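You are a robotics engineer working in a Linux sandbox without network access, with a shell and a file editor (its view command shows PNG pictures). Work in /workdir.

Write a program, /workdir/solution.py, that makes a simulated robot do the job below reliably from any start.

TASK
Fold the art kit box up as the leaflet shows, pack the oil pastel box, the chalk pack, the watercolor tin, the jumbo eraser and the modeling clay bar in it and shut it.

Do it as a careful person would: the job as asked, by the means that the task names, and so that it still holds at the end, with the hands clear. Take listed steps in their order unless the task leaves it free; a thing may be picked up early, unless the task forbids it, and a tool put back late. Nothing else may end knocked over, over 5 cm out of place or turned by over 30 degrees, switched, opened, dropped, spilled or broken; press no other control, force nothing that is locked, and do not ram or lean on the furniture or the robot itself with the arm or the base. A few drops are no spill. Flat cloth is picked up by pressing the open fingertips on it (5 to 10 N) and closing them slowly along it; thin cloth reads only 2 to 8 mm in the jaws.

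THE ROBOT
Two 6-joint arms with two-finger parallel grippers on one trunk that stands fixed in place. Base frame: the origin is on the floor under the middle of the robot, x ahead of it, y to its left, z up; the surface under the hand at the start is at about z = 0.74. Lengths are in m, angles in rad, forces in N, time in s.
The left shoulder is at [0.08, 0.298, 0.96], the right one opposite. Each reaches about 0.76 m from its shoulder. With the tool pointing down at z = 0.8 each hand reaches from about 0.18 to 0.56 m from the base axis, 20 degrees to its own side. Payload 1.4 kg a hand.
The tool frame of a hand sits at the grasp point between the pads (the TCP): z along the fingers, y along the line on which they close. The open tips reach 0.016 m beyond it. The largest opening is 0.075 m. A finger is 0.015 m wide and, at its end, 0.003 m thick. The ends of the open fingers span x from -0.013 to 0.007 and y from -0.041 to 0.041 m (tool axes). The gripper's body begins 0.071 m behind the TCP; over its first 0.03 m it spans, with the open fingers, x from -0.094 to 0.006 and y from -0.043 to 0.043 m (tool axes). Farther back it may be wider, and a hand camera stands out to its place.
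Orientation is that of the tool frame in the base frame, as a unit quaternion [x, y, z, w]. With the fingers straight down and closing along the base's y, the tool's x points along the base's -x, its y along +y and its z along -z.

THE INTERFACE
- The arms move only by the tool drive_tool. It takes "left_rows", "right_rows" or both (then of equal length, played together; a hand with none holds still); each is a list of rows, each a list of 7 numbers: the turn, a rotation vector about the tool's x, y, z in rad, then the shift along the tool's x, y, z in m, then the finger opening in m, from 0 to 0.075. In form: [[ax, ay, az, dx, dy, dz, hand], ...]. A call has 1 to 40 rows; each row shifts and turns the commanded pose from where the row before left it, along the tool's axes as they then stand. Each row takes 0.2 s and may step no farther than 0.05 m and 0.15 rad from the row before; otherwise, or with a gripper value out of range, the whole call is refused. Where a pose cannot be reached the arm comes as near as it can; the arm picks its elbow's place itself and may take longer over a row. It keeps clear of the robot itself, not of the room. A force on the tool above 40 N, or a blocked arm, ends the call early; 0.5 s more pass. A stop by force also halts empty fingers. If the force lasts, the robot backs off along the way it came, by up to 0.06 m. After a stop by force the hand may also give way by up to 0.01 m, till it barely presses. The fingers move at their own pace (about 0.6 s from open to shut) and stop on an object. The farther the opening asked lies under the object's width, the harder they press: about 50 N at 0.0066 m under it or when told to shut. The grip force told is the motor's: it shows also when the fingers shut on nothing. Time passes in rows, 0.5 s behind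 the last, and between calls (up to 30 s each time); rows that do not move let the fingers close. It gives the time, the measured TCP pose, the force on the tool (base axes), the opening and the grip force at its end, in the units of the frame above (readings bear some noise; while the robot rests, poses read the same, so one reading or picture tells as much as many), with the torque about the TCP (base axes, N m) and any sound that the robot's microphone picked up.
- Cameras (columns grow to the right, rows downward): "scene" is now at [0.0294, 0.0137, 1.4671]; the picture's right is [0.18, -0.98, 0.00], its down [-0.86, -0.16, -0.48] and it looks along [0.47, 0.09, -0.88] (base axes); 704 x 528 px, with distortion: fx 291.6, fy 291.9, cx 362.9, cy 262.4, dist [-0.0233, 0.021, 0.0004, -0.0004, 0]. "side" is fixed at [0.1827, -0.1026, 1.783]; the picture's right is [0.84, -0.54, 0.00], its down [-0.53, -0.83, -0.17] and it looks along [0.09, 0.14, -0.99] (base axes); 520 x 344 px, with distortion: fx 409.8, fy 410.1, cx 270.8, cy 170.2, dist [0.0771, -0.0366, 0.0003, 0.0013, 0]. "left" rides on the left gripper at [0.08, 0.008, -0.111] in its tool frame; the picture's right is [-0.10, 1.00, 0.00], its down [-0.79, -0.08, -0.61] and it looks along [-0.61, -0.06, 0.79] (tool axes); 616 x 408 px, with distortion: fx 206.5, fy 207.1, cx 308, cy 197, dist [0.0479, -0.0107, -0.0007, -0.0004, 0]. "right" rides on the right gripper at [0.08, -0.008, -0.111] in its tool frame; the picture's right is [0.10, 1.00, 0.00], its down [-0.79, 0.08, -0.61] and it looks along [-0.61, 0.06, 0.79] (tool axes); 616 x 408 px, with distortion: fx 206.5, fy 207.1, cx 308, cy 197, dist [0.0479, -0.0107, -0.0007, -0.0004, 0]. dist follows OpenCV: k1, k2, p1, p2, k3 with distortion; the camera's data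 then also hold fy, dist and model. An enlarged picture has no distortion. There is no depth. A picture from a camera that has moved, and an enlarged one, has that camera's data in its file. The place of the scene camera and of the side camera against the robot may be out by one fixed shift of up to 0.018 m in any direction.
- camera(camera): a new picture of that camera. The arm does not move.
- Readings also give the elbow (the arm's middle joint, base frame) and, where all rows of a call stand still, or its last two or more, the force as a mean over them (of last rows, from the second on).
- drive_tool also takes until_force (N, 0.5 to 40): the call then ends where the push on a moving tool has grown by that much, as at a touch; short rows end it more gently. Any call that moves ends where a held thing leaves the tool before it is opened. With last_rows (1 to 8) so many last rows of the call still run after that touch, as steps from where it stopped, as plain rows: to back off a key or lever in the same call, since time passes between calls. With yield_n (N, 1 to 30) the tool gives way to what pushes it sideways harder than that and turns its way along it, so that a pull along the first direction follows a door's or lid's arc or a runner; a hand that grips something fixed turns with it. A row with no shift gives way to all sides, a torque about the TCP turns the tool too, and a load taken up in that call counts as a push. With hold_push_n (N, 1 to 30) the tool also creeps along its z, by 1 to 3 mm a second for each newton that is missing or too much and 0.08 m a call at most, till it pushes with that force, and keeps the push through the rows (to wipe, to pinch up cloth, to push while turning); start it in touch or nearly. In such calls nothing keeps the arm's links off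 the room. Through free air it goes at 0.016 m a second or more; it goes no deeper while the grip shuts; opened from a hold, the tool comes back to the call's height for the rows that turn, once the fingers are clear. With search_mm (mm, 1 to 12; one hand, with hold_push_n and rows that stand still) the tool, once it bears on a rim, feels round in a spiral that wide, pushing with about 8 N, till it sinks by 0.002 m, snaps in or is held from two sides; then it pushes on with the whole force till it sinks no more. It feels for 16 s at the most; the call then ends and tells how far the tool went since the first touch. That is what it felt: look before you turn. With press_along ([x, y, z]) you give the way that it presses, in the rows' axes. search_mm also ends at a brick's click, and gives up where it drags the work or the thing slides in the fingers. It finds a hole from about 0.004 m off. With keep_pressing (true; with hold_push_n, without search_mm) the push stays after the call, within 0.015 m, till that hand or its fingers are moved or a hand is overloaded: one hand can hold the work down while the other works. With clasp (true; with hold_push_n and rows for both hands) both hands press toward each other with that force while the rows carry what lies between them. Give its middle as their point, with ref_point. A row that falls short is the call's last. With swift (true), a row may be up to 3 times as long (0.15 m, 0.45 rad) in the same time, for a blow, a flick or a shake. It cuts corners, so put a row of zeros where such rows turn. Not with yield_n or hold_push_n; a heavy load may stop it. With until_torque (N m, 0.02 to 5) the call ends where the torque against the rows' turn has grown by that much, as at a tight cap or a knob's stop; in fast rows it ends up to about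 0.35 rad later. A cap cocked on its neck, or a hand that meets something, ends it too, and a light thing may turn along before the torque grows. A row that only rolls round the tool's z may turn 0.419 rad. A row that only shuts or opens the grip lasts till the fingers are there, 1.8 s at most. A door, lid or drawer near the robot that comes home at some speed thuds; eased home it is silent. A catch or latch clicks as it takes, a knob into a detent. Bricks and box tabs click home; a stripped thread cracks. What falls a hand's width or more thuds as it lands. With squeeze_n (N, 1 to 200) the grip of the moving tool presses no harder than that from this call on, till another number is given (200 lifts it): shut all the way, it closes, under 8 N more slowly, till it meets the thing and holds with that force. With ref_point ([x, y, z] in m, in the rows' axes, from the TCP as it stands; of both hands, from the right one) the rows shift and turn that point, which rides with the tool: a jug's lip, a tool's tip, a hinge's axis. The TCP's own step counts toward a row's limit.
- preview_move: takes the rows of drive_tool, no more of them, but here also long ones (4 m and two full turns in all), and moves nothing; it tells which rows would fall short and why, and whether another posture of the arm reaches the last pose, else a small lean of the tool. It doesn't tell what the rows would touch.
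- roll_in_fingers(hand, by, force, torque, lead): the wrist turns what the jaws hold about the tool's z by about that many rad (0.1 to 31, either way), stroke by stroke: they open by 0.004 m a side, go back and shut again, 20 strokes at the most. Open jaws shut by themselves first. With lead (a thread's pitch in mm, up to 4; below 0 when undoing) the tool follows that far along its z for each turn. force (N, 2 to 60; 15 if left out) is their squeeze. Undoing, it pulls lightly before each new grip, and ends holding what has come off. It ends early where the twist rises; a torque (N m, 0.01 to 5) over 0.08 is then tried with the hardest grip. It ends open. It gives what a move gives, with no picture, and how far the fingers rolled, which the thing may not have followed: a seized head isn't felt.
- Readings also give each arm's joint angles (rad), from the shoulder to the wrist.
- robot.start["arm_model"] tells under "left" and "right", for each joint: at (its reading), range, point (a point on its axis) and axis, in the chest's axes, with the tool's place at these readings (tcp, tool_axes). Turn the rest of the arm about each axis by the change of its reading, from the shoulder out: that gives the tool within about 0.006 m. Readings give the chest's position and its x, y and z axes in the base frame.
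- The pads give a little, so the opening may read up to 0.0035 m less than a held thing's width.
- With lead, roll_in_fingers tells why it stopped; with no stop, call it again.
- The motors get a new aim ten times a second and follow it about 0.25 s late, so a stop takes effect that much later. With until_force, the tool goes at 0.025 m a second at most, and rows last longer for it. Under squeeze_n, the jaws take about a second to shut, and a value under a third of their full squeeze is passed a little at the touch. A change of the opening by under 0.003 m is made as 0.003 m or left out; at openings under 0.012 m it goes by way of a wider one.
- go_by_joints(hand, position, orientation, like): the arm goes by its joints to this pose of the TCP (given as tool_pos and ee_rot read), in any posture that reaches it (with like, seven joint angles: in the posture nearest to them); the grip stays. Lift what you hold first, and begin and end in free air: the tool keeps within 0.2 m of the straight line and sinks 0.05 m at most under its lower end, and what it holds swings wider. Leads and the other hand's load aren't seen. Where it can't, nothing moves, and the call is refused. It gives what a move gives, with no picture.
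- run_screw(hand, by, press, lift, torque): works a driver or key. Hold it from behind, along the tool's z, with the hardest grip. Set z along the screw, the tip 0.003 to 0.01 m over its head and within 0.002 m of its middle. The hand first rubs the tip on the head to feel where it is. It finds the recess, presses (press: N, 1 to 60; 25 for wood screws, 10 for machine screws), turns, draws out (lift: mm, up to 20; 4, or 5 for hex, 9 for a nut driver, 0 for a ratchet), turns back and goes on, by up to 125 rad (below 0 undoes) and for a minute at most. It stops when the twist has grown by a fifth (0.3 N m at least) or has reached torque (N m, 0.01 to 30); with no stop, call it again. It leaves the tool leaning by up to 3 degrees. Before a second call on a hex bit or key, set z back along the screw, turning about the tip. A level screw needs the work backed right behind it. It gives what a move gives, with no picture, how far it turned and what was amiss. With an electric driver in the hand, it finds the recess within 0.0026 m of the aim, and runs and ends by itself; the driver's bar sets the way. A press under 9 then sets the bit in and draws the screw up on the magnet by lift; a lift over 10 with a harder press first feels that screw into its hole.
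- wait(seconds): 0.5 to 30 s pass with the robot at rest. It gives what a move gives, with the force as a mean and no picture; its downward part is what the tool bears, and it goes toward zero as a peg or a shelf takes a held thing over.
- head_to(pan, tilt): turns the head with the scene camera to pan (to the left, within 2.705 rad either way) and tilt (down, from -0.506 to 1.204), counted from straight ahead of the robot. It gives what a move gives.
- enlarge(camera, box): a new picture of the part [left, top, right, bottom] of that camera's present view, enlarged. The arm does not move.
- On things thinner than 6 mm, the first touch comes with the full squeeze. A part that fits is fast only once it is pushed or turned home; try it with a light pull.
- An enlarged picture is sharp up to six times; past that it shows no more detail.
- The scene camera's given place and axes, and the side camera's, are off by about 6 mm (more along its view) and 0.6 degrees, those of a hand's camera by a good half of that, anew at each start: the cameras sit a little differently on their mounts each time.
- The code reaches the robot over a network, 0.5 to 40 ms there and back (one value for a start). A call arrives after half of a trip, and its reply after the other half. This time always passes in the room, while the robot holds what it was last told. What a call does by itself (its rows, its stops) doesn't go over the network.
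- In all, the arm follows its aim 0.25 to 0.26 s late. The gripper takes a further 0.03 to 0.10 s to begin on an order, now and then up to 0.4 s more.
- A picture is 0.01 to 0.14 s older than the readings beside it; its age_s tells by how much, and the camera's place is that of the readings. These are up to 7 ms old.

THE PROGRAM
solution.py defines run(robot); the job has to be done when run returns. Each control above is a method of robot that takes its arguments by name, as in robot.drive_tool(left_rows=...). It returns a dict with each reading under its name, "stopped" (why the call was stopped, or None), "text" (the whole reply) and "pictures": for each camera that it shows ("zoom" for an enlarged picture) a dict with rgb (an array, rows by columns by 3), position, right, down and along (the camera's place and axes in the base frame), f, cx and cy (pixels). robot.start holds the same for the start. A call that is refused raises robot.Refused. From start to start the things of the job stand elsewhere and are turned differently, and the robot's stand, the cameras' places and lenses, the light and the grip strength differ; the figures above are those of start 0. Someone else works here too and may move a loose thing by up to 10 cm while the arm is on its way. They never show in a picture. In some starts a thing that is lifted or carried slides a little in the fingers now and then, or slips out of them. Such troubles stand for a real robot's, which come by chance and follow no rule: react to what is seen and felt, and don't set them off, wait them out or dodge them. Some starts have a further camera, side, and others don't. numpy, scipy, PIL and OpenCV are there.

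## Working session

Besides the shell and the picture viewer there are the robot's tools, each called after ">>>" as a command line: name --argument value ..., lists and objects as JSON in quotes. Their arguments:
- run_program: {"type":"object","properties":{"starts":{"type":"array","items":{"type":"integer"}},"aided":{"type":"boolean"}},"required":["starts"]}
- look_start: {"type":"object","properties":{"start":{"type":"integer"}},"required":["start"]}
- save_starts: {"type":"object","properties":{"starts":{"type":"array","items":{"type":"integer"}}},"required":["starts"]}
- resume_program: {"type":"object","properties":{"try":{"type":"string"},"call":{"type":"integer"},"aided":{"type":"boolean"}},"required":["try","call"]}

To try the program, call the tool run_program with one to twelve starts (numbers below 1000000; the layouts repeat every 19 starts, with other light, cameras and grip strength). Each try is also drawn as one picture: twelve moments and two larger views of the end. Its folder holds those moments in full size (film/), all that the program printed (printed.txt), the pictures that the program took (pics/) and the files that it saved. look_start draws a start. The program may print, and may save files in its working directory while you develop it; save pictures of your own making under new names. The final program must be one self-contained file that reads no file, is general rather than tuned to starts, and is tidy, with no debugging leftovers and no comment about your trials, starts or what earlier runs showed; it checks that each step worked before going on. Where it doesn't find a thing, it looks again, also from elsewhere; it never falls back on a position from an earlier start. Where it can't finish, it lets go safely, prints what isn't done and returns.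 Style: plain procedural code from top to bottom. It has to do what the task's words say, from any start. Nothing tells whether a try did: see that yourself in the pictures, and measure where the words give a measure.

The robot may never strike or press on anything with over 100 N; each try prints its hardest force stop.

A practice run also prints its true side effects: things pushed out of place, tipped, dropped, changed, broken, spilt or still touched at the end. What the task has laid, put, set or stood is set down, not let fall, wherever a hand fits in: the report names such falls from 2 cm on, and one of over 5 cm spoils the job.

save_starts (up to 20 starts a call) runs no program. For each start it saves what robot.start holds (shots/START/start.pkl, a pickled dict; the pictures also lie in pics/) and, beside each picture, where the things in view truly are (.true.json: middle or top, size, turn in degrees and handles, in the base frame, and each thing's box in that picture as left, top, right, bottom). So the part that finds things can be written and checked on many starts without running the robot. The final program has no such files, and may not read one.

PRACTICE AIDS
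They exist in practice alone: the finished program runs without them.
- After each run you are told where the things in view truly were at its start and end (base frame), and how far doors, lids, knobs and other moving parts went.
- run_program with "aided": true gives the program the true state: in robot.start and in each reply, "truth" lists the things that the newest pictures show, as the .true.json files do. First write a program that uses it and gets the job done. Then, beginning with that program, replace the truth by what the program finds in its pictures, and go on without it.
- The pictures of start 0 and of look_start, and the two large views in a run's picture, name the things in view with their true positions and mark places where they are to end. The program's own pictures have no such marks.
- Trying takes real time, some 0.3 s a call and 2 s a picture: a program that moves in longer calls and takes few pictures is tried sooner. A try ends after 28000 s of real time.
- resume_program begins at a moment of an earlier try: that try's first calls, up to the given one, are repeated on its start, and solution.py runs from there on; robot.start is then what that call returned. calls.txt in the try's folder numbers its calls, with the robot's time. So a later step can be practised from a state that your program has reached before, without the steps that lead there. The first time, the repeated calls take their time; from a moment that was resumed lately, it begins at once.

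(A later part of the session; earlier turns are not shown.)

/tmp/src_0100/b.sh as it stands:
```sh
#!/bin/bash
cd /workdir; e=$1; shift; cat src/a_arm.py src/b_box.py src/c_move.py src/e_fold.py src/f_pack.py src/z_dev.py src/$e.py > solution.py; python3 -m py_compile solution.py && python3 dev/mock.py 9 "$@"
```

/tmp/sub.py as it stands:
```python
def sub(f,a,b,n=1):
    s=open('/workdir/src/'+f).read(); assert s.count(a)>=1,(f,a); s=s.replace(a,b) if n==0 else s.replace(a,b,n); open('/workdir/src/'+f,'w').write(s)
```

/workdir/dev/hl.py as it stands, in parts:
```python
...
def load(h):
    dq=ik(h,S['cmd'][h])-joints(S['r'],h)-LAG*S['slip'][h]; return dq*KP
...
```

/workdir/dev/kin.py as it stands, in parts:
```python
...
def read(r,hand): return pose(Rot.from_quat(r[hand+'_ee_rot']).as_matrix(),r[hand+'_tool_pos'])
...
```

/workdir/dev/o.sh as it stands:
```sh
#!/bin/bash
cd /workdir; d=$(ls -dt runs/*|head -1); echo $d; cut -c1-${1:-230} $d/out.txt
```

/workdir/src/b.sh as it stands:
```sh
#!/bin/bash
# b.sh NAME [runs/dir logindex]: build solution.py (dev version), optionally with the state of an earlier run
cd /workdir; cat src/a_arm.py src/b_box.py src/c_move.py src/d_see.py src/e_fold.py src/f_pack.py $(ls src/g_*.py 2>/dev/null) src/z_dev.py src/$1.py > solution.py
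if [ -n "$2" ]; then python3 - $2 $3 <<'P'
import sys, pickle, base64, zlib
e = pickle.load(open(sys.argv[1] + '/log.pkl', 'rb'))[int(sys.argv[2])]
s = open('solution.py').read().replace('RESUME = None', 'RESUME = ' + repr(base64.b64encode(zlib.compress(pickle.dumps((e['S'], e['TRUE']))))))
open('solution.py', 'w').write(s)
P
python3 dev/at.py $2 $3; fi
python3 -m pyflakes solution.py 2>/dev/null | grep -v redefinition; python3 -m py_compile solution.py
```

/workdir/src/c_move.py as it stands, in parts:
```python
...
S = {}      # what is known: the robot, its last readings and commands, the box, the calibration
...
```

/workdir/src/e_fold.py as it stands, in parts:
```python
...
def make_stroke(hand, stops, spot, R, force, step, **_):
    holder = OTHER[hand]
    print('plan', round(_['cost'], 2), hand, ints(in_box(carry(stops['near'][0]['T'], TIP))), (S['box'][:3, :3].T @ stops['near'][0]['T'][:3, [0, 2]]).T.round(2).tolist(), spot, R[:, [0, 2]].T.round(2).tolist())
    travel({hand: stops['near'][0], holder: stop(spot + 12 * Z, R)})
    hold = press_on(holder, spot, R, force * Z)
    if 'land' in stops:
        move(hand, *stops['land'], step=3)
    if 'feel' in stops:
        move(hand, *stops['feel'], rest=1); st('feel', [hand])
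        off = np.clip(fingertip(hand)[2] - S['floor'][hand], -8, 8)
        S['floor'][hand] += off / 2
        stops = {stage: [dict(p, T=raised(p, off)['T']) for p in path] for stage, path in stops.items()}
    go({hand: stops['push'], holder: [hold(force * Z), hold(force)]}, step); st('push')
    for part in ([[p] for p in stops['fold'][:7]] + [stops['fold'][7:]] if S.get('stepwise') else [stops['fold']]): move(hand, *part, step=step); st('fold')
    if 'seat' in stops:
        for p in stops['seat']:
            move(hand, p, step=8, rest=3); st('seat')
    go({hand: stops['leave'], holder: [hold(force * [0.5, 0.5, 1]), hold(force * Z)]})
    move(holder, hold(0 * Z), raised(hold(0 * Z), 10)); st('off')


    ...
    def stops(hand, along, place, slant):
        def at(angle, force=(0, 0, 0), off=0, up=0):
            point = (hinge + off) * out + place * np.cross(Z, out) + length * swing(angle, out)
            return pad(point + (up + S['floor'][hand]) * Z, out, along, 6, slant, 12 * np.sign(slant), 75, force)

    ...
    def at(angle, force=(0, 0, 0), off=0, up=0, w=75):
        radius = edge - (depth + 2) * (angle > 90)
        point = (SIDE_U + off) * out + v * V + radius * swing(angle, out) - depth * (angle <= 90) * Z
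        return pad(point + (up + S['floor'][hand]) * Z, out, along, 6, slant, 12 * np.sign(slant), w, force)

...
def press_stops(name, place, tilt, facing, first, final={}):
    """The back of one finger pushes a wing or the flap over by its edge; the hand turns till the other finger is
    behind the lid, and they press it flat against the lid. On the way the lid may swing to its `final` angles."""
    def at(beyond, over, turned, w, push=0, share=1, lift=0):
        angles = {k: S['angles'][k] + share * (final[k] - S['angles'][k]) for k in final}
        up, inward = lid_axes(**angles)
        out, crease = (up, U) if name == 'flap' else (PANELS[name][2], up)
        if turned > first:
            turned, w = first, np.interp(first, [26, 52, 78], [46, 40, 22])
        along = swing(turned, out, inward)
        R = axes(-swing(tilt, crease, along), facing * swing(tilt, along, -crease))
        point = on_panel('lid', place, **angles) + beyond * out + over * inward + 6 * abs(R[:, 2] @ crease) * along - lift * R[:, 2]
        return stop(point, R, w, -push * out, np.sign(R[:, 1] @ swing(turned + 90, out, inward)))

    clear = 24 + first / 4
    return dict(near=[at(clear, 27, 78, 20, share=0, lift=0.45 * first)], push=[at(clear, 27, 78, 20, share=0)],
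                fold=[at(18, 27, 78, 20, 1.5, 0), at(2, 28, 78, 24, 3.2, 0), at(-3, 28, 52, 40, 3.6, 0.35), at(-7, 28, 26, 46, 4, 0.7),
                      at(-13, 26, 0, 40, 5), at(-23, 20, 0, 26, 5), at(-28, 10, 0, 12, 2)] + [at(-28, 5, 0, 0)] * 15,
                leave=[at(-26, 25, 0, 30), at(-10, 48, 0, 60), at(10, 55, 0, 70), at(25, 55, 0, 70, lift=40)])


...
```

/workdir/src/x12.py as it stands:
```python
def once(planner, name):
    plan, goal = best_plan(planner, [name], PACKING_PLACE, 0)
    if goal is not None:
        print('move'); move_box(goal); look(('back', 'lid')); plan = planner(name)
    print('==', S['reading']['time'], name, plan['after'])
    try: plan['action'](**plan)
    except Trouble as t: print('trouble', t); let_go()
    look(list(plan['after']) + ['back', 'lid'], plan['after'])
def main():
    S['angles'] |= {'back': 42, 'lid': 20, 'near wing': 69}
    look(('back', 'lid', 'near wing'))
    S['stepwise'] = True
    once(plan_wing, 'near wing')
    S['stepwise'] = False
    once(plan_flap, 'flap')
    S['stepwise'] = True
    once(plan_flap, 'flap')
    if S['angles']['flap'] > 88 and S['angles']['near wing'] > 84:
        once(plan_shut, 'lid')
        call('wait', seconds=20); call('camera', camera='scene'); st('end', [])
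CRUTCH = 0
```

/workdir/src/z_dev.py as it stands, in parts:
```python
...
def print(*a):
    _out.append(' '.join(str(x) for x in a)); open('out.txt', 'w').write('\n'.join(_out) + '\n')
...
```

```bash
cd /workdir && dev/o.sh 200
```

```text
runs/096_start9
look 0 @4 m0.93 0.411 -0.084 -24 far_front=90(90) near_front=90(90) | err [1 -0] -0.4
move
plan carry left [-111 0 76]
6 left |l [-111 28 68] e[-5 5 -7] F[-1 -1 3] w30 |box [2 7 1] -32 0 back=41 lid=19
look 1 @10 m0.95 0.415 -0.075 -31  | err [-0 -1] -0.5
== 775.0 near wing {'near wing': 99}
plan 1.72 right [-163 -178 200] [[0.2, -0.95, -0.25], [0.05, 0.26, -0.96]] [-50. -50.   3.] [[-0.5, 0.86, -0.12], [-0.0, -0.14, -0.99]]
13 push |l [-55 -50 3] e[-5 -0 -0] F[-2 0 -20] w0 |r [-154 -166 169] e[-2 1 2] F[0 0 -2] w20 |box [3 -3 1] -32 0 
14 fold |l [-55 -50 3] e[-5 -0 0] F[-2 0 -20] w0 |r [-125 -165 168] e[1 3 1] F[1 -0 -0] w20 |box [3 -3 1] -32 0 near_wing=70
15 fold |l [-55 -50 3] e[-5 -0 0] F[-2 0 -20] w0 |r [-106 -162 170] e[4 4 2] F[2 -0 -0] w24 |box [3 -3 1] -32 0 near_wing=96
16 fold |l [-55 -50 3] e[-5 -0 0] F[-2 0 -20] w0 |r [-104 -165 173] e[3 3 6] F[3 -0 -2] w39 |box [3 -3 1] -32 0 near_wing=100
17 fold |l [-55 -50 3] e[-5 -0 0] F[-2 0 -20] w0 |r [-100 -168 173] e[5 1 8] F[4 1 -4] w46 |box [3 -3 1] -32 0 back=37 near_wing=92
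18 fold |l [-54 -50 3] e[-4 0 -0] F[-2 0 -20] w0 |r [-91 -174 172] e[9 -1 8] F[2 -1 0] w39 |box [3 -3 1] -32 0 far_back=84 near_back=84 back=26 lid=17 near_wing=70
19 fold |l [-54 -50 3] e[-4 0 0] F[-2 0 -20] w0 |r [-76 -181 172] e[13 -2 12] F[3 2 -3] w26 |box [3 -3 1] -32 0 near_wing=69
20 fold |l [-54 -50 3] e[-4 0 0] F[-2 0 -20] w0 |r [-81 -186 163] e[4 1 8] F[3 2 -3] w13 |box [3 -3 1] -32 0 
21 fold |l [-54 -50 3] e[-4 0 0] F[-2 0 -20] w0 |r [-87 -190 152] e[-2 1 -1] F[1 0 -1] w0 |box [3 -3 1] -32 0 back=27
23 off |l [-56 -47 4] e[-6 3 -9] F[-0 -1 3] w0 |box [3 -3 1] -32 0 back=26 near_wing=66
look 2 @27 m0.95 0.415 -0.074 -31 back=28(26) near_wing=60(66) | err [0 0] -0.4
== 810.7 flap {'back': 10, 'lid': 22, 'flap': 60}
plan 0.54 right [0 -320 190] [[-1.0, -0.0, 0.0], [-0.0, 0.74, -0.67]] [  0. -10.   3.] [[0.18, 0.95, -0.27], [-0.0, -0.28, -0.96]]
30 push |l [-2 -9 3] e[-2 1 0] F[-0 -0 -12] w0 |r [-2 -280 154] e[-2 3 -2] F[-0 -3 2] w60 |box [3 -4 1] -32 0 lid=16
31 fold |l [-2 -9 3] e[-2 1 0] F[-0 -0 -12] w0 |r [-0 -285 91] e[-0 4 1] F[-1 -2 -2] w2 |box [3 -4 1] -32 0 back=0 lid=25 flap=111
33 off |l [-4 -7 7] e[-4 3 -6] F[-0 -1 1] w0 |r [-2 -317 146] e[-2 2 0] F[0 -1 -0] w50 |box [3 -4 1] -32 0 back=2 flap=56
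look 3 @37 m0.96 0.415 -0.075 -31 back=4(2) lid=20(22) flap=57(56) | err [1 -0] -0.2
== 844.3 flap {'back': np.float64(15.0), 'lid': 24, 'flap': 99}
plan 3.59 right [0 -333 155] [[-1.0, 0.0, 0.0], [-0.0, -0.21, -0.98]] [  0. -10.   3.] [[-0.91, -0.32, -0.27], [0.24, 0.14, -0.96]]
40 push |l [-2 -13 3] e[-2 -3 0] F[-0 -2 -14] w0 |r [-2 -327 115] e[-2 3 -4] F[0 -1 3] w20 |box [2 -3 1] -32 0 far_back=83 lid=22
41 fold |l [-2 -13 3] e[-2 -3 0] F[-0 -2 -14] w0 |r [-2 -300 105] e[-2 7 -3] F[1 -0 2] w20 |box [2 -3 1] -32 0 back=1 flap=80
42 fold |l [-2 -13 3] e[-2 -3 0] F[-0 -2 -14] w0 |r [-2 -284 100] e[-2 8 -3] F[1 1 1] w24 |box [2 -3 1] -32 0 lid=23 flap=103
43 fold |l [-2 -13 3] e[-2 -3 0] F[-0 -2 -14] w0 |r [-2 -268 119] e[-2 7 -1] F[0 1 1] w40 |box [2 -3 1] -32 0 back=2 lid=30 flap=105
44 fold |l [-2 -13 3] e[-2 -3 0] F[-0 -2 -14] w0 |r [-2 -252 133] e[-2 5 -2] F[0 -0 0] w46 |box [2 -3 1] -32 0 back=4 lid=34 flap=107
45 fold |l [-2 -13 3] e[-2 -3 0] F[-0 -2 -14] w0 |r [-1 -238 139] e[-1 2 -3] F[-0 1 -1] w40 |box [2 -3 1] -32 0 lid=40 flap=112
46 fold |l [-2 -13 3] e[-2 -3 0] F[-0 -2 -14] w0 |r [-2 -234 128] e[-2 3 -3] F[-1 -0 -1] w26 |box [2 -3 1] -32 0 back=0 lid=45 flap=130
47 fold |l [-2 -13 3] e[-2 -3 0] F[-0 -2 -14] w0 |r [-2 -238 120] e[-2 2 -0] F[-0 -0 -1] w12 |box [2 -3 1] -32 0 lid=47 flap=155
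48 fold |l [-2 -13 3] e[-2 -3 0] F[-0 -2 -14] w0 |r [-2 -241 116] e[-2 3 -0] F[-0 -3 1] w5 |box [2 -3 1] -32 0 back=1 flap=172
50 off |l [-7 -7 3] e[-7 3 -10] F[-1 -1 2] w0 |box [2 -3 1] -32 0 back=10 flap=98
look 4 @54 m0.97 0.415 -0.075 -31 back=12(10) lid=19(22) flap=99(98) | err [0 -0] -0.3
end t 885.6
box 0.416 -0.079 -32 far=90 near=89 far_front=90 near_front=90 far_back=83 near_back=84 front=90 top=81 inner=98 back=10 lid=22 far_wing=98 near_wing=66 flap=98 {'kit': '[416 -79]', 'pastel': '[494 24
```

```bash
cd /workdir && grep -n -A22 "def press_stops" bak/src_0630/e_fold.py; cut -c1-210 runs/095_start9/out.txt | head -32; for d in runs/094*; do echo $d; grep -A7 "wing': 9" $d/out.txt | grep -v "off\|push" | cut -c1-200| head -24; done
```

```text
look 0 @4 m0.94 0.411 -0.084 -24 far_front=90(90) near_wing=75(69) near_front=90(90) | err [1 -0] -0.7
== 751.2 near wing move
plan carry left [-111 -0 76]
6 left |l [-86 30 69] e[-4 5 -7] F[-1 -1 2] w30 |box [22 13 1] -28 0 back=41 lid=19
look 1 @10 m0.95 0.437 -0.076 -28 near_wing=75(69) | err [0 0] -0.6
== 771.8 near wing {'near wing': 99}
plan 1.45 right [-150 -215 186] [[-0.82, 0.29, -0.5], [0.57, 0.41, -0.71]] [-50. -50.   3.] [[0.48, 0.83, -0.28], [-0.14, -0.24, -0.96]]
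13 push |l [-60 -49 3] e[-10 1 0] F[-2 0 -19] w0 |r [-137 -167 164] e[-3 4 5] F[1 1 -2] w50 |box [3 -4 1] -28 0 
14 fold |l [-52 -46 3] e[-2 4 -0] F[-3 -0 -19] w0 |r [-95 -201 138] e[-12 -12 -10] F[5 6 -6] w3 |box [7 2 1] -25 0 near_back=84 back=31 lid=31 near_wing=139
16 off |l [-56 -45 5] e[-6 5 -8] F[-1 -1 2] w0 |box [7 2 1] -25 0 near_back=86 back=39 near_wing=79
look 2 @20 m0.93 0.443 -0.074 -24 lid=23(25) near_wing=79(79) | err [-0 -1] -0.4
== 802.7 near wing {'near wing': 99}
plan 1.49 right [-150 -207 189] [[-0.82, 0.25, -0.51], [0.57, 0.36, -0.73]] [-50. -50.   3.] [[-0.93, -0.34, -0.13], [0.14, 0.0, -0.99]]
23 push |l [-56 -51 3] e[-6 -1 -0] F[-2 1 -18] w0 |r [-137 -162 161] e[-3 2 1] F[1 1 -1] w50 |box [3 -4 1] -25 0 lid=25
24 fold |l [-55 -51 3] e[-5 -1 -0] F[-2 1 -18] w0 |r [-93 -187 146] e[-9 -4 -5] F[3 3 -3] w5 |box [4 -3 1] -24 0 far_back=85 near_back=84 back=32 lid=35 near_wing=172
26 off |l [-53 -49 8] e[-3 1 -5] F[-0 -0 2] w0 |box [4 -3 1] -24 0 back=36 near_wing=97
look 3 @30 m0.93 0.443 -0.073 -24 near_wing=101(97) | err [-1 -1] -0.8
== 832.5 flap {'back': 10, 'lid': 22, 'flap': 60}
plan 0.62 right [0 -254 247] [[-1.0, 0.0, 0.0], [0.0, 0.49, -0.87]] [  0. -10.   3.] [[-0.14, 0.96, -0.26], [0.14, -0.24, -0.96]]
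33 push |l [-3 -11 2] e[-3 -1 -1] F[-0 -0 -11] w0 |box [4 -4 1] -24 0 lid=24
34 fold |l [-3 -11 2] e[-3 -1 -1] F[-0 -0 -11] w0 |r [0 -282 94] e[0 6 2] F[-0 -3 -2] w2 |box [4 -4 1] -24 0 back=1 flap=110
36 off |l [-6 -8 6] e[-6 2 -7] F[-0 -1 1] w0 |r [-1 -314 148] e[-1 5 1] F[0 -1 0] w50 |box [4 -4 1] -24 0 flap=56
look 4 @40 m0.95 0.443 -0.073 -24 back=2(1) lid=21(22) flap=57(56) | err [-1 -0] -0.7
== 862.3 flap {'back': np.float64(15.0), 'lid': 24, 'flap': 99}
plan 1.07 right [0 -384 107] [[-1.0, -0.0, 0.0], [0.0, 0.83, -0.56]] [  0. -10.   3.] [[-0.87, -0.28, -0.4], [0.35, 0.2, -0.91]]
43 push |l [-7 -10 4] e[-7 -0 1] F[0 -2 -15] w0 |r [-3 -309 103] e[-3 4 -1] F[0 -3 1] w50 |box [4 -4 1] -24 0 back=2 lid=22 flap=59
44 fold |l [-7 5 4] e[-7 15 1] F[-0 -4 -15] w0 |r [3 -266 98] e[3 -5 2] F[-0 4 -3] w0 |box [3 17 1] -23 0 far_back=82 back=0 lid=34 flap=60
46 off |l [-7 -0 6] e[-7 10 -7] F[-0 -2 0] w0 |box [4 16 1] -23 0 back=9
look 5 @50 m0.95 0.451 -0.055 -22 back=13(9) lid=18(22) flap=63(60) | err [-0 -0] -0.5
== 888.4 flap {'back': np.float64(15.0), 'lid': 24, 'flap': 99}
plan 0.85 right [0 -365 144] [[-1.0, -0.0, 0.0], [-0.0, 0.83, -0.56]] [  0. -10.   3.] [[-0.96, 0.0, -0.28], [0.28, 0.0, -0.96]]
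53 push |l [-4 -13 3] e[-4 -3 -0] F[-0 -2 -14] w0 |r [-3 -294 134] e[-3 4 0] F[-0 -3 1] w50 |box [3 -4 1] -23 0 lid=22
runs/094_start10
runs/094_start12
runs/094_start18
runs/094_start9
```

```bash
cd /workdir && grep -n "^def " bak/src_0630/e_fold.py | tail -12; grep -n -A18 "def wing_press\|def pinch" bak/src_0630/e_fold.py | head -40; grep -h -A4 "wing': 9" runs/09[01]*/out.txt runs/08*/out.txt | grep -v "off\|push" | cut -c1-220| head -30
```

```text
249:def back_stops(hand, along, u, slant, lean):
266:def plan_back(_):
281:def lid_axes(**angles):
287:def wing_bend_stops(side, tilt, facing, first, last):
305:def wing_press_stops(side, tilt, facing):
319:def flap_stops(along, u, slant, low):
335:def plan_wing(wing):
349:def plan_flap(_):
356:def shut_stops(hand, along, u, slant):
371:def tuck_stops(hand, along, u, slant):
390:def plan_shut(_):
397:def shut(right, left, **_):
305:def wing_press_stops(side, tilt, facing):
306-    """One finger goes behind the lid; the other pushes the wing over and presses it flat against the lid."""
307-    out, (up, inward) = U if side == 'far' else -U, lid_axes()
308-    root = on_panel('lid', (107 * out[0], -279 + tilt / 4))
309-    R = axes(-swing(tilt, up, out), facing * swing(tilt, out, -up))
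310-
311-    def at(beyond, over, w, push=0, lift=0):
312-        return stop(root + (beyond + 6) * out + over * inward + lift * up, R, w, -push * out, np.sign(R[:, 1] @ inward))
313-
314-    return dict(near=[at(38, 30, 52, lift=45)], push=[at(38, 30, 52), at(20, 30, 52)],
315-                fold=[at(0, 32, 46, 2.8), at(-14, 30, 36, 5.5), at(-24, 24, 26, 5), at(-28, 12, 12, 2)] + [at(-28, 5, 0)] * 15,
316-                leave=[at(-26, 25, 30), at(-10, 48, 60), at(10, 55, 70), at(25, 55, 70, lift=45)])
317-
318-
319-def flap_stops(along, u, slant, low):
320-    """The jaws take the flap and turn it about its crease, while the lid leans back to `low` degrees."""
321-    back, lid, now = (S['angles'][name] for name in ('back', 'lid', 'flap'))
322-
323-    def at(flap, w, away=0):
```

```bash
cd /workdir && cat > /tmp/p1.py <<'E'
exec(open('/tmp/sub.py').read())
sub('e_fold.py', """                fold=[at(18, 27, 78, 20, 1.5, 0), at(2, 28, 78, 24, 3.2, 0), at(-3, 28, 52, 40, 3.6, 0.35), at(-7, 28, 26, 46, 4, 0.7),
                      at(-13, 26, 0, 40, 5), at(-23, 20, 0, 26, 5), at(-28, 10, 0, 12, 2)] + [at(-28, 5, 0, 0)] * 15,""",
"""                fold=[at(18, 26, 78, 20, 0.8, 0), at(4, 26, 78, 24, 2, 0), at(2, 25, 52, 40, 2.2, 0.35), at(1, 25, 26, 46, 2.4, 0.7),
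                      at(-2, 25, 0, 44, 3), at(-13, 24, 0, 36, 5), at(-24, 19, 0, 25, 5), at(-29, 10, 0, 12, 2.5)]
                + [at(-29, 5, 0, 0, 1)] * 15,""")
sub('e_fold.py', "stops['fold'][:7]] + [stops['fold'][7:]]", "stops['fold'][:8]] + [stops['fold'][8:]]")
sub('x12.py', """    once(plan_wing, 'near wing')
""", """    once(plan_wing, 'near wing')
    if S['angles']['near wing'] < 84: once(plan_wing, 'near wing')
    if S['angles']['near wing'] < 84: return
""")
E
cd src && python3 /tmp/p1.py; cd ..; src/b.sh x12 runs/091_start9 74
```

```text
log 74 enlarge None -> call ['533', '750.0', 's', 'enlarge']
```

>>> resume_program --try "runs/091_start9" --call 533 --aided true

```text
start 9: the program ran to its end; ended at 947 s after 128 calls; force stops 0; side effects: none; picture: runs/097_start9/film.png
truly, at the start (base frame, m): art kit box middle [0.394, -0.123, 0.741], turned 172.0 degrees; oil pastel box middle [0.494, 0.243, 0.754], turned -76.0 degrees; art kit box inside top [0.394, -0.125, 0.743], turned 172.0 degrees; chalk pack middle [0.416, 0.239, 0.755], turned -80.0 degrees; watercolor tin middle [0.347, 0.213, 0.753], turned -76.0 degrees; jumbo eraser middle [0.281, 0.212, 0.754], turned -80.0 degrees; modeling clay bar middle [0.227, 0.188, 0.755], turned -76.0 degrees; art kit box right side middle [0.257, -0.105, 0.741], turned to 0.0 degrees (shut 90.0, open 0.0); art kit box right front ear middle [0.273, 0.012, 0.741], turned to -0.0 degrees (shut 90.0, open 0.0); art kit box front wall middle [0.41, -0.006, 0.741], turned to -0.0 degrees (shut 90.0, open 0.0); art kit box wall top middle [0.414, 0.024, 0.741], turned to -0.0 degrees (shut 90.0, open 0.0); supplies mat middle [0.366, 0.223, 0.742], turned -78.0 degrees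; art kit box right back ear middle [0.242, -0.221, 0.741], turned to 0.0 degrees (shut 90.0, open 0.0); art kit box inner wall middle [0.418, 0.053, 0.741], turned to -0.0 degrees (shut 90.0, open 0.0); art kit box back wall middle [0.378, -0.24, 0.741], turned to -0.0 degrees (shut 90.0, open 0.0); art kit box left front ear middle [0.546, -0.025, 0.741], turned to -0.0 degrees (shut 90.0, open 0.0)
truly, at the end (base frame, m): art kit box middle [0.415, -0.088, 0.741], turned 149.0 degrees; oil pastel box middle [0.494, 0.243, 0.754], turned -76.0 degrees; art kit box inside top [0.414, -0.089, 0.743], turned 149.0 degrees; chalk pack middle [0.416, 0.239, 0.755], turned -80.0 degrees; watercolor tin middle [0.347, 0.213, 0.753], turned -76.0 degrees; jumbo eraser middle [0.281, 0.212, 0.754], turned -80.0 degrees; modeling clay bar middle [0.227, 0.188, 0.755], turned -76.0 degrees; supplies mat middle [0.366, 0.223, 0.742], turned -78.0 degrees; art kit box left lid wing middle [0.464, -0.209, 0.863], turned to 97.1 degrees (shut 90.0, open 0.0); art kit box lid middle [0.364, -0.173, 0.866], turned to 56.0 degrees (shut 90.0, open 0.0); art kit box lid flap middle [0.387, -0.133, 0.939], turned to 97.3 degrees (shut 90.0, open 0.0); art kit box wall top middle [0.46, -0.012, 0.795], turned to 81.0 degrees (shut 90.0, open 0.0); art kit box left back ear middle [0.439, -0.207, 0.768], turned to 87.0 degrees (shut 90.0, open 0.0); art kit box right side middle [0.319, -0.03, 0.768], turned to 89.6 degrees (shut 90.0, open 0.0); art kit box back wall middle [0.359, -0.181, 0.762], turned to 51.2 degrees (shut 90.0, open 0.0); art kit box front wall middle [0.462, -0.009, 0.768], turned to 89.5 degrees (shut 90.0, open 0.0)
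truly, parts that move: art kit box right side turns from 90 (shut) to 0 (open) degrees: 0 at the start, 0 to 89.6 on the way, 89.6 at the end; art kit box right front ear turns from 90 (shut) to 0 (open) degrees: -0 at the start, -0 to 89.6 on the way, 89.6 at the end; art kit box front wall turns from 90 (shut) to 0 (open) degrees: -0 at the start, -0 to 89.5 on the way, 89.5 at the end; art kit box wall top turns from 90 (shut) to 0 (open) degrees: -0 at the start, -0 to 81 on the way, 81 at the end; art kit box right back ear turns from 90 (shut) to 0 (open) degrees: 0 at the start, 0 to 91.8 on the way, 91.8 at the end; art kit box inner wall turns from 90 (shut) to 0 (open) degrees: -0 at the start, -0 to 98.4 on the way, 98.1 at the end; art kit box back wall turns from 90 (shut) to 0 (open) degrees: -0 at the start, -0 to 90.5 on the way, 51.2 at the end; art kit box left front ear turns from 90 (shut) to 0 (open) degrees: -0 at the start, -0 to 89.6 on the way, 89.6 at the end
```

```bash
cd /workdir && dev/o.sh 260 | sed 's/|l \[-5[^|]*|r/|r/; s/|l \[-[0-9] [^|]*|r/|r/'
```

```text
runs/097_start9
look 0 @4 m0.93 0.411 -0.084 -24 far_front=90(90) near_wing=75(69) near_front=90(90) | err [1 -0] -0.4
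move
plan carry left [-111 0 76]
6 left |l [-109 28 69] e[-3 5 -6] F[-0 -1 2] w30 |box [4 5 1] -32 0 back=42 lid=19
look 1 @10 m0.94 0.416 -0.076 -31 near_wing=75(69) | err [0 0] -0.5
== 775.9 near wing {'near wing': 99}
plan 1.64 right [-167 -183 188] [[0.48, -0.86, -0.19], [0.13, 0.28, -0.95]] [-50. -50.   3.] [[-0.99, 0.01, -0.12], [0.12, 0.07, -0.99]]
13 push |r [-151 -166 168] e[-3 2 1] F[1 -0 -1] w34 |box [3 -4 1] -32 0 
14 fold |r [-128 -166 170] e[-1 2 4] F[1 -0 -1] w34 |box [3 -4 1] -32 0 
15 fold |r [-113 -165 170] e[1 3 4] F[2 -0 -1] w34 |box [3 -4 1] -32 0 back=40 lid=20 near_wing=85
16 fold |r [-112 -165 170] e[1 4 5] F[2 -0 -1] w40 |box [3 -4 1] -32 0 near_wing=89
17 fold |r [-111 -169 170] e[2 2 5] F[2 -0 -0] w44 |box [3 -4 1] -32 0 
18 fold |r [-109 -172 170] e[2 2 6] F[2 -1 0] w44 |box [3 -4 1] -32 0 near_wing=91
19 fold |r [-95 -174 169] e[4 0 6] F[4 0 -1] w36 |box [3 -4 1] -32 0 near_wing=113
20 fold |r [-90 -174 166] e[-1 5 6] F[6 0 -2] w23 |box [3 -4 1] -32 0 back=39 lid=26 near_wing=133
   ! 21 ['stopped in row 1 (right hand): the held thing left the tool; the commanded pose is now the measured one']
   ! 22 ['stopped in row 2 (right hand): the held thing left the tool; the commanded pose is now the measured one']
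23 fold |r [-88 -185 157] e[-5 2 1] F[5 -0 -0] w11 |box [3 -2 1] -32 0 back=36 lid=28 near_wing=156
24 fold |r [-88 -197 147] e[-5 -6 -6] F[3 1 -0] w4 |box [3 -2 1] -32 0 far_back=85 near_back=84 back=30 lid=33 near_wing=172
26 off |l [-56 -50 6] e[-6 -0 -7] F[0 -0 2] w0 |box [3 -2 1] -32 0 back=35 near_wing=98
look 2 @30 m0.94 0.418 -0.076 -31 back=35(35) lid=23(24) near_wing=100(98) | err [1 -0] -0.3
== 816.4 flap {'back': 10, 'lid': 22, 'flap': 60}
plan 0.55 right [0 -262 241] [[-1.0, -0.0, 0.0], [-0.0, 0.52, -0.86]] [  0. -10.   3.] [[0.18, 0.95, -0.27], [-0.0, -0.28, -0.96]]
33 push |l [1 -15 4] e[1 -5 0] F[0 0 -12] w0 |box [2 -3 1] -32 0 lid=24
34 fold |l [1 -15 4] e[1 -5 0] F[-0 0 -12] w0 |r [2 -286 89] e[2 4 -0] F[-0 -2 -1] w2 |box [2 -3 1] -32 0 back=0 flap=112
36 off |r [1 -319 147] e[1 1 2] F[-0 0 -2] w50 |box [2 -3 1] -32 0 far_back=83 back=2 flap=58
look 3 @40 m0.95 0.417 -0.076 -31 back=4(2) lid=21(22) flap=59(58) | err [0 -1] -0.3
== 851.7 flap {'back': np.float64(15.0), 'lid': 24, 'flap': 99}
plan 3.26 right [0 -333 155] [[-1.0, -0.0, 0.0], [-0.0, -0.21, -0.98]] [  0. -10.   3.] [[0.18, 0.95, -0.27], [-0.0, -0.28, -0.96]]
43 push |r [1 -331 117] e[1 -1 -1] F[0 0 1] w20 |box [3 -3 1] -32 0 lid=22
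44 fold |r [1 -306 106] e[1 1 -2] F[-0 0 0] w20 |box [3 -3 1] -32 0 back=1 flap=72
45 fold |r [2 -293 101] e[2 2 -0] F[-0 1 -1] w24 |box [3 -3 1] -32 0 flap=91
46 fold |r [2 -279 121] e[2 2 2] F[-0 2 -2] w40 |box [3 -3 1] -32 0 back=4 lid=26
47 fold |r [2 -266 136] e[2 -0 -1] F[-0 2 -2] w46 |box [3 -3 1] -32 0 back=8 lid=28 flap=92
48 fold |r [2 -249 147] e[2 -0 -3] F[-1 1 -1] w43 |box [3 -3 1] -32 0 lid=34 flap=95
49 fold |r [2 -242 138] e[2 -0 -3] F[-1 3 -3] w36 |box [3 -3 1] -32 0 back=4 lid=38 flap=110
50 fold |r [2 -237 129] e[2 0 -1] F[-0 3 -3] w25 |box [3 -3 1] -32 0 back=0 lid=44 flap=126
51 fold |r [2 -241 120] e[2 -1 0] F[-0 4 -3] w12 |box [3 -3 1] -32 0 lid=46 flap=153
52 fold |r [2 -245 115] e[2 -1 -1] F[-1 2 -2] w4 |box [3 -3 1] -32 0 lid=47 flap=172
54 off |l [-6 -12 5] e[-6 -2 -8] F[-0 0 2] w0 |box [3 -3 1] -32 0 back=10 flap=98
look 4 @58 m0.98 0.417 -0.075 -31 back=13(10) lid=19(22) flap=100(98) | err [-0 -0] -0.2
== 890.8 lid {'back': 88, 'lid': 94, 'flap': 98}
plan [20 -327 61] [[-1.0, -0.0, 0.0], [0.0, 0.71, -0.71]]
plan [0 115 35] [[-0.98, -0.0, -0.21], [0.16, -0.64, -0.75]]
60 push |r [19 -293 95] e[-1 1 0] F[-0 -1 0] w52 |box [3 -8 2] -32 0 lid=22
61 lid |r [19 -61 76] e[-1 -1 -5] F[-0 1 -3] w52 |box [4 -9 1] -31 0 far_back=90 back=90 lid=59
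62 down |r [20 -58 75] e[0 2 -1] F[0 -0 -4] w67 |box [5 -8 1] -31 0 lid=62
63 down |r [21 -58 67] e[1 1 -4] F[-0 -2 -3] w67 |box [5 -8 1] -31 0 back=89 lid=73
64 down |r [20 -62 58] e[-0 -5 -9] F[-0 -1 -4] w67 |box [4 -12 1] -31 0 back=87 lid=89
65 down |r [20 -60 53] e[-0 -6 -8] F[-0 -0 -6] w67 |box [4 -12 1] -31 0 far_back=92 back=90 lid=93
66 over |l [0 58 110] e[0 -4 -5] F[-0 1 1] w0 |r [20 -60 53] e[-0 -6 -8] F[-0 -0 -6] w67 |box [4 -12 1] -31 0 near_back=92
67 press |r [20 -60 53] e[-0 -6 -8] F[-0 -0 -5] w67 |box [4 -12 1] -31 0 
68 leave |r [24 -56 109] e[4 -1 -2] F[-0 0 1] w66 |box [5 -12 1] -31 0 far_back=89 back=86 lid=74
look 5 @72 m0.94 0.414 -0.083 -30 back=52(51) lid=55(56) flap=98(97) near_back=85(92) | err [-0 0] -0.7
74 end far_back=87 back=51 lid=56
end t 947.4
box 0.415 -0.088 -31 far=90 near=90 far_front=90 near_front=90 far_back=87 near_back=92 front=90 top=81 inner=98 back=51 lid=56 far_wing=97 near_wing=98 flap=97 {'kit': '[415 -88]', 'pastel': '[494 243]', 'chalk': '[416 239]', 'watercolor': '[347 213]', 'jumbo
```

```bash
cd /workdir && ls runs/097_start9/film runs/097_start9/pics | tr '\n' ' ' | cut -c1-1500; echo; cut -c1-250 runs/081*/out.txt | tail -22; python3 - <<'E'
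import pickle
L=pickle.load(open('/workdir/runs/097_start9/log.pkl','rb'))
for i in range(60,70):
    r=L[i]['r']; print(i, r.get('time'), [(t['name'].replace('art kit box ',''),t.get('now')) for t in r.get('truth',[]) if 'now' in t and any(k in t['name'] for k in('lid','back wall'))], [l for l in r['text'].split('\n') if 'sound' in l.lower() or 'click' in l])
E
```

```text
runs/097_start9/film: 00_750s.png 01_790s.png 02_790s.png 03_832s.png 04_832s.png 05_876s.png 06_876s.png 07_925s.png 08_925s.png 09_947s.png 10_947s.png 11_947s.png  runs/097_start9/pics: 581_zoom.json 581_zoom.png 584_zoom.json 584_zoom.png 585_zoom.json 585_zoom.png 586_zoom.json 586_zoom.png 593_zoom.json 593_zoom.png 594_zoom.json 594_zoom.png 595_zoom.json 595_zoom.png 631_zoom.json 631_zoom.png 632_zoom.json 632_zoom.png 633_zoom.json 633_zoom.png 649_zoom.json 649_zoom.png 650_zoom.json 650_zoom.png 651_zoom.json 651_zoom.png 683_zoom.json 683_zoom.png 684_zoom.json 684_zoom.png 685_zoom.json 685_zoom.png 709_zoom.json 709_zoom.png 710_zoom.json 710_zoom.png 711_zoom.json 711_zoom.png 713_scene.json 713_scene.png 

plan 0.02 right [0 -289 197] [[-1.0, 0.0, 0.0], [-0.0, 0.21, -0.98]] [-60. -28.  21.] [[0.1, 0.92, -0.38], [-0.2, -0.35, -0.91]] 0.032
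6 push |l [-60 -32 24] e[-0 -4 3] F[0 0 -10] w0 |r [-1 -279 146] e[-1 0 -2] F[0 -0 2] w60 |box [0 0 1] -30 0 far=90 near=89 far_front=90 near_front=90 far_back=82 near_back=83 front=90 top=82 inner=97 back=15 lid=25 far_wing=100 near_wing=100 flap=38
7 fold |l [-60 -31 24] e[0 -3 3] F[0 0 -10] w0 |r [7 -284 84] e[7 7 4] F[-1 -4 -5] w2 |box [1 3 1] -29 0 back=0 lid=23 flap=114
9 off |l [-60 -31 32] e[-0 -3 1] F[0 0 -0] w0 |r [-2 -287 177] e[-2 1 -0] F[0 -0 2] w50 |box [-1 1 1] -30 0 back=7 lid=24 flap=62
12 set |box [-1 1 1] -30 0 
plan [13 -230 155] [[-0.91, 0.0, 0.41], [-0.29, 0.71, -0.65]]
plan [-20 81 125] [[-0.98, -0.0, -0.21], [0.14, -0.74, -0.65]]
16 push |l [-25 91 31] e[-5 -4 -4] F[0 -0 1] w0 |r [16 -293 85] e[-4 2 0] F[1 -1 1] w52 |box [0 0 1] -30 0 far=89
17 lid |l [-25 90 31] e[-5 -5 -4] F[0 -0 1] w0 |r [19 -113 87] e[-1 4 4] F[0 -1 -0] w52 |box [0 0 1] -30 0 far_back=87 near_back=87 back=56 lid=45
18 lid |l [-25 90 31] e[-5 -5 -4] F[0 -0 1] w0 |r [18 -59 74] e[-2 1 -2] F[0 0 -3] w52 |box [0 0 1] -30 0 far_back=90 near_back=90 back=90 lid=63
20 over |l [-19 89 137] e[1 -0 -2] F[1 -0 -0] w0 |r [18 -58 74] e[-2 2 -2] F[0 0 -3] w52 |box [0 0 1] -29 0 
21 tuck |l [-22 79 121] e[-2 -2 -4] F[-0 -0 -1] w0 |r [19 -57 75] e[-1 3 -1] F[1 0 -1] w52 |box [0 1 1] -29 0 flap=64
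23 tuck |l [-22 74 117] e[-2 -3 -3] F[0 -4 -2] w0 |r [19 -56 75] e[-1 4 -1] F[1 2 -1] w52 |box [0 1 1] -29 0 flap=82
25 tuck |l [-26 56 113] e[-6 -13 1] F[0 -6 0] w0 |r [20 -52 78] e[0 7 3] F[1 5 -2] w52 |box [-0 2 1] -28 0 lid=59 flap=126
27 tuck |l [-28 53 92] e[-8 -21 6] F[0 -4 1] w0 |r [20 -48 75] e[0 8 6] F[1 6 -5] w52 |box [-1 4 1] -27 0 lid=64 flap=139
29 tuck |l [-30 54 70] e[-10 -23 13] F[1 -4 1] w0 |r [21 -44 71] e[1 9 8] F[0 6 -7] w52 |box [-1 6 1] -26 0 lid=70 flap=141
31 off |l [-20 64 114] e[-0 -1 -1] F[-0 0 1] w0 |r [23 -46 57] e[3 6 2] F[-0 -1 -8] w52 |box [-1 5 1] -26 0 back=88 lid=93 flap=87
32 press |l [-28 68 49] e[-8 3 -7] F[0 -0 -10] w0 |r [23 -46 56] e[3 5 0] F[-0 -1 -7] w52 |box [-1 5 1] -26 0 lid=94 flap=85
33 leave |l [-21 67 117] e[-1 2 -3] F[0 -0 1] w0 |r [17 -50 106] e[-3 1 0] F[1 -1 1] w52 |box [-1 5 1] -26 0 
36 set |box [-1 5 1] -26 0 
box 0.400 -0.094 -26 far=89 near=89 far_front=90 near_front=90 far_back=90 near_back=90 front=90 top=82 inner=97 back=88 lid=94 far_wing=100 near_wing=100 flap=85
60 899.6 [('lid flap', 97.9), ('lid', 22.2), ('left lid wing', 97.5)] []
61 905.7 [('back wall', 90.5), ('lid', 59.0), ('lid flap', 97.8)] []
62 907.3 [('back wall', 90.4), ('lid flap', 97.7), ('lid', 62.3)] []
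63 908.4 [('back wall', 89.3), ('lid flap', 97.6), ('lid', 73.2)] []
64 909.5 [('back wall', 87.4), ('lid flap', 97.4), ('lid', 89.0)] []
65 910.9 [('back wall', 89.5), ('lid flap', 97.6), ('lid', 92.9)] []
66 912.7 [('back wall', 89.5), ('lid', 92.8), ('lid flap', 97.6), ('left lid wing', 97.1)] []
67 917.2 [('back wall', 89.5), ('lid flap', 97.7), ('lid', 92.8)] []
68 919.4 [('lid flap', 97.3), ('lid', 73.6), ('back wall', 85.6), ('left lid wing', 97.1)] []
69 924.8 [('left lid wing', 97.1), ('lid', 56.0), ('lid flap', 97.3), ('back wall', 51.2)] []
```

View /workdir/runs/097_start9/film.png

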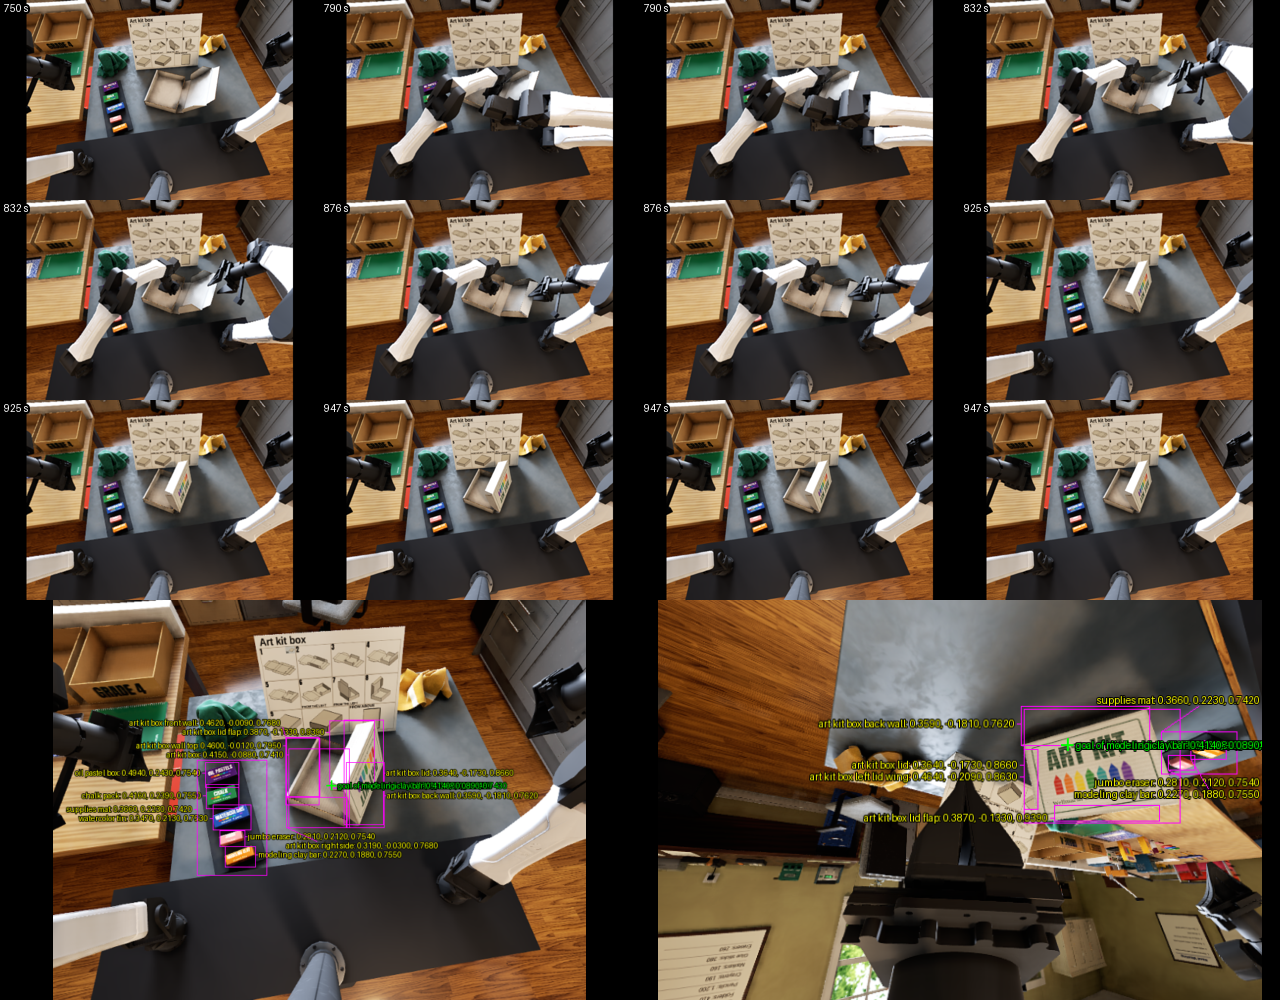

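```bash
cd /workdir && python3 - <<'E'
import pickle,glob
for d in sorted(glob.glob('runs/0[6-9]*')):
    try: L=pickle.load(open(d+'/log.pkl','rb'))
    except Exception: continue
    rows=[]
    for i,e in enumerate(L):
        r=e['r']; T={t['name'].replace('art kit box ',''):t for t in r.get('truth') or []}
        if 'lid' in T and T['lid']['now']>72:
            rows.append((i, r.get('time'), {k.replace('lid ','').replace(' ',''):t['now'] for k,t in T.items() if 'now' in t and any(s in k for s in('lid','back'))}, [l[:80] for l in r['text'].split('\n') if 'sound' in l.lower() or 'click' in l or 'heard' in l]))
    if rows:
        print(d)
        for r in rows[-9:]: print('  ',*r)
E
```

```text
runs/080_start9
   48 1061.7 {'flap': 36.5, 'backwall': 90.5, 'leftbackear': 90.0, 'lid': 73.3, 'rightbackear': 90.0, 'leftwing': 100.2} []
   49 1063.0 {'flap': 36.5, 'backwall': 90.5, 'leftbackear': 90.0, 'lid': 74.8, 'rightbackear': 90.0} []
   50 1064.3 {'flap': 37.1, 'backwall': 87.7, 'leftbackear': 89.4, 'lid': 82.4, 'rightbackear': 89.4} []
   51 1065.7 {'flap': 37.1, 'backwall': 86.9, 'leftbackear': 89.4, 'lid': 84.4, 'rightbackear': 89.4} []
   52 1067.2 {'flap': 37.1, 'backwall': 87.3, 'leftbackear': 89.5, 'lid': 88.0} []
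   53 None {'flap': 37.1, 'backwall': 87.3, 'leftbackear': 89.5, 'lid': 88.0} []
   54 1070.8 {'backwall': 88.0, 'leftbackear': 90.3, 'lid': 89.2, 'flap': 27.4, 'rightbackear': 90.2, 'leftwing': 99.4} []
   55 1075.6 {'flap': -29.1, 'backwall': 87.6, 'leftbackear': 89.6, 'lid': 92.3} []
   56 1077.9 {'flap': -4.1, 'lid': 74.0, 'backwall': 85.7, 'leftbackear': 89.3, 'leftwing': 99.2} []
runs/081_start9
   31 1102.8 {'backwall': 87.7, 'leftbackear': 89.7, 'lid': 92.6, 'flap': 87.2, 'rightbackear': 89.7, 'leftwing': 99.8} []
   32 1107.3 {'backwall': 87.8, 'flap': 85.4, 'leftbackear': 89.7, 'lid': 94.4, 'rightbackear': 89.7} []
   33 1109.7 {'backwall': 87.8, 'lid': 94.4, 'leftbackear': 89.7, 'flap': 85.4, 'rightbackear': 89.7} []
   34 1114.9 {'backwall': 87.8, 'leftbackear': 89.7, 'rightbackear': 89.7, 'lid': 94.4} []
   35 None {'backwall': 87.8, 'leftbackear': 89.7, 'rightbackear': 89.7, 'lid': 94.4} []
   36 None {'backwall': 87.8, 'leftbackear': 89.7, 'lid': 94.4} []
   37 None {'backwall': 87.8, 'leftbackear': 89.7, 'rightbackear': 89.7, 'lid': 94.4} []
runs/094_start18
   403 1101.4 {'flap': 103.1, 'backwall': 86.4, 'leftbackear': 89.4, 'lid': 80.1} []
   418 1137.7 {'backwall': 87.0, 'flap': 62.1, 'lid': 84.6, 'leftbackear': 89.4, 'rightbackear': 89.4} []
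   419 1143.8 {'backwall': 87.5, 'flap': 6.5, 'lid': 91.0, 'leftbackear': 89.4, 'rightbackear': 89.5} []
   420 1146.0 {'flap': 30.1, 'lid': 73.7, 'backwall': 85.6, 'rightbackear': 89.4, 'leftbackear': 89.3} []
runs/097_start9
   63 908.4 {'backwall': 89.3, 'flap': 97.6, 'leftbackear': 89.6, 'lid': 73.2} []
   64 909.5 {'backwall': 87.4, 'flap': 97.4, 'leftbackear': 89.5, 'lid': 89.0} []
   65 910.9 {'backwall': 89.5, 'flap': 97.6, 'leftbackear': 92.0, 'lid': 92.9} []
   66 912.7 {'backwall': 89.5, 'leftbackear': 92.0, 'lid': 92.8, 'flap': 97.6, 'rightbackear': 91.8, 'leftwing': 97.1} []
   67 917.2 {'backwall': 89.5, 'flap': 97.7, 'leftbackear': 92.0, 'lid': 92.8} []
   68 919.4 {'flap': 97.3, 'lid': 73.6, 'backwall': 85.6, 'leftbackear': 89.3, 'leftwing': 97.1} []
```

```bash
cd /workdir && python3 - <<'E'
import pickle,glob,json
L=pickle.load(open('runs/081_start9/log.pkl','rb'))
for i in (32,36):
  for t in L[i]['r']['truth']:
    if any(s in t['name'] for s in ('lid','inside','front wall','inner')): print(i,{k:v for k,v in t.items() if k not in('box','boxes')})
E
ls runs/081_start9; tail -5 runs/081_start9/calls.txt; grep -h "click" runs/094_start9/out.txt | head -3
```

```text
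32 {'name': 'art kit box inside', 'top': [0.399, -0.095, 0.743], 'size': [0.196, 0.146], 'yaw': 154.0}
32 {'name': 'art kit box inner wall', 'centre': [0.438, -0.018, 0.769], 'handles': [[0.437, -0.018, 0.751]], 'moves': 'turns', 'axis': [0.9, -0.44, 0.0], 'pivot': [0.438, -0.017, 0.795], 'now': 97.0, 'shut_open': [90.0, 0.0]}
32 {'name': 'art kit box lid flap', 'centre': [0.436, -0.022, 0.766], 'handles': [[0.436, -0.021, 0.751]], 'moves': 'turns', 'axis': [-0.9, 0.44, 0.0], 'pivot': [0.435, -0.023, 0.788], 'now': 85.4, 'shut_open': [90.0, 0.0]}
32 {'name': 'art kit box front wall', 'centre': [0.441, -0.011, 0.768], 'moves': 'turns', 'axis': [0.9, -0.44, 0.0], 'pivot': [0.441, -0.012, 0.741], 'now': 89.5, 'shut_open': [90.0, 0.0]}
32 {'name': 'art kit box lid', 'centre': [0.397, -0.1, 0.791], 'moves': 'turns', 'axis': [-0.9, 0.44, 0.0], 'pivot': [0.359, -0.178, 0.794], 'now': 94.4, 'shut_open': [90.0, 0.0]}
36 {'name': 'art kit box inside', 'top': [0.399, -0.095, 0.743], 'size': [0.196, 0.146], 'yaw': 154.0}
36 {'name': 'art kit box lid', 'centre': [0.397, -0.1, 0.791], 'moves': 'turns', 'axis': [-0.9, 0.44, 0.0], 'pivot': [0.359, -0.178, 0.794], 'now': 94.4, 'shut_open': [90.0, 0.0]}
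calls.txt
film
film.png
log.pkl
out.txt
pics
printed.txt
solution.py
681 1109.8 s preview_move
682 1114.9 s drive_tool
683 1114.9 s camera
684 1114.9 s camera
685 1114.9 s enlarge
   ! 198 ['heard: click, click']
```

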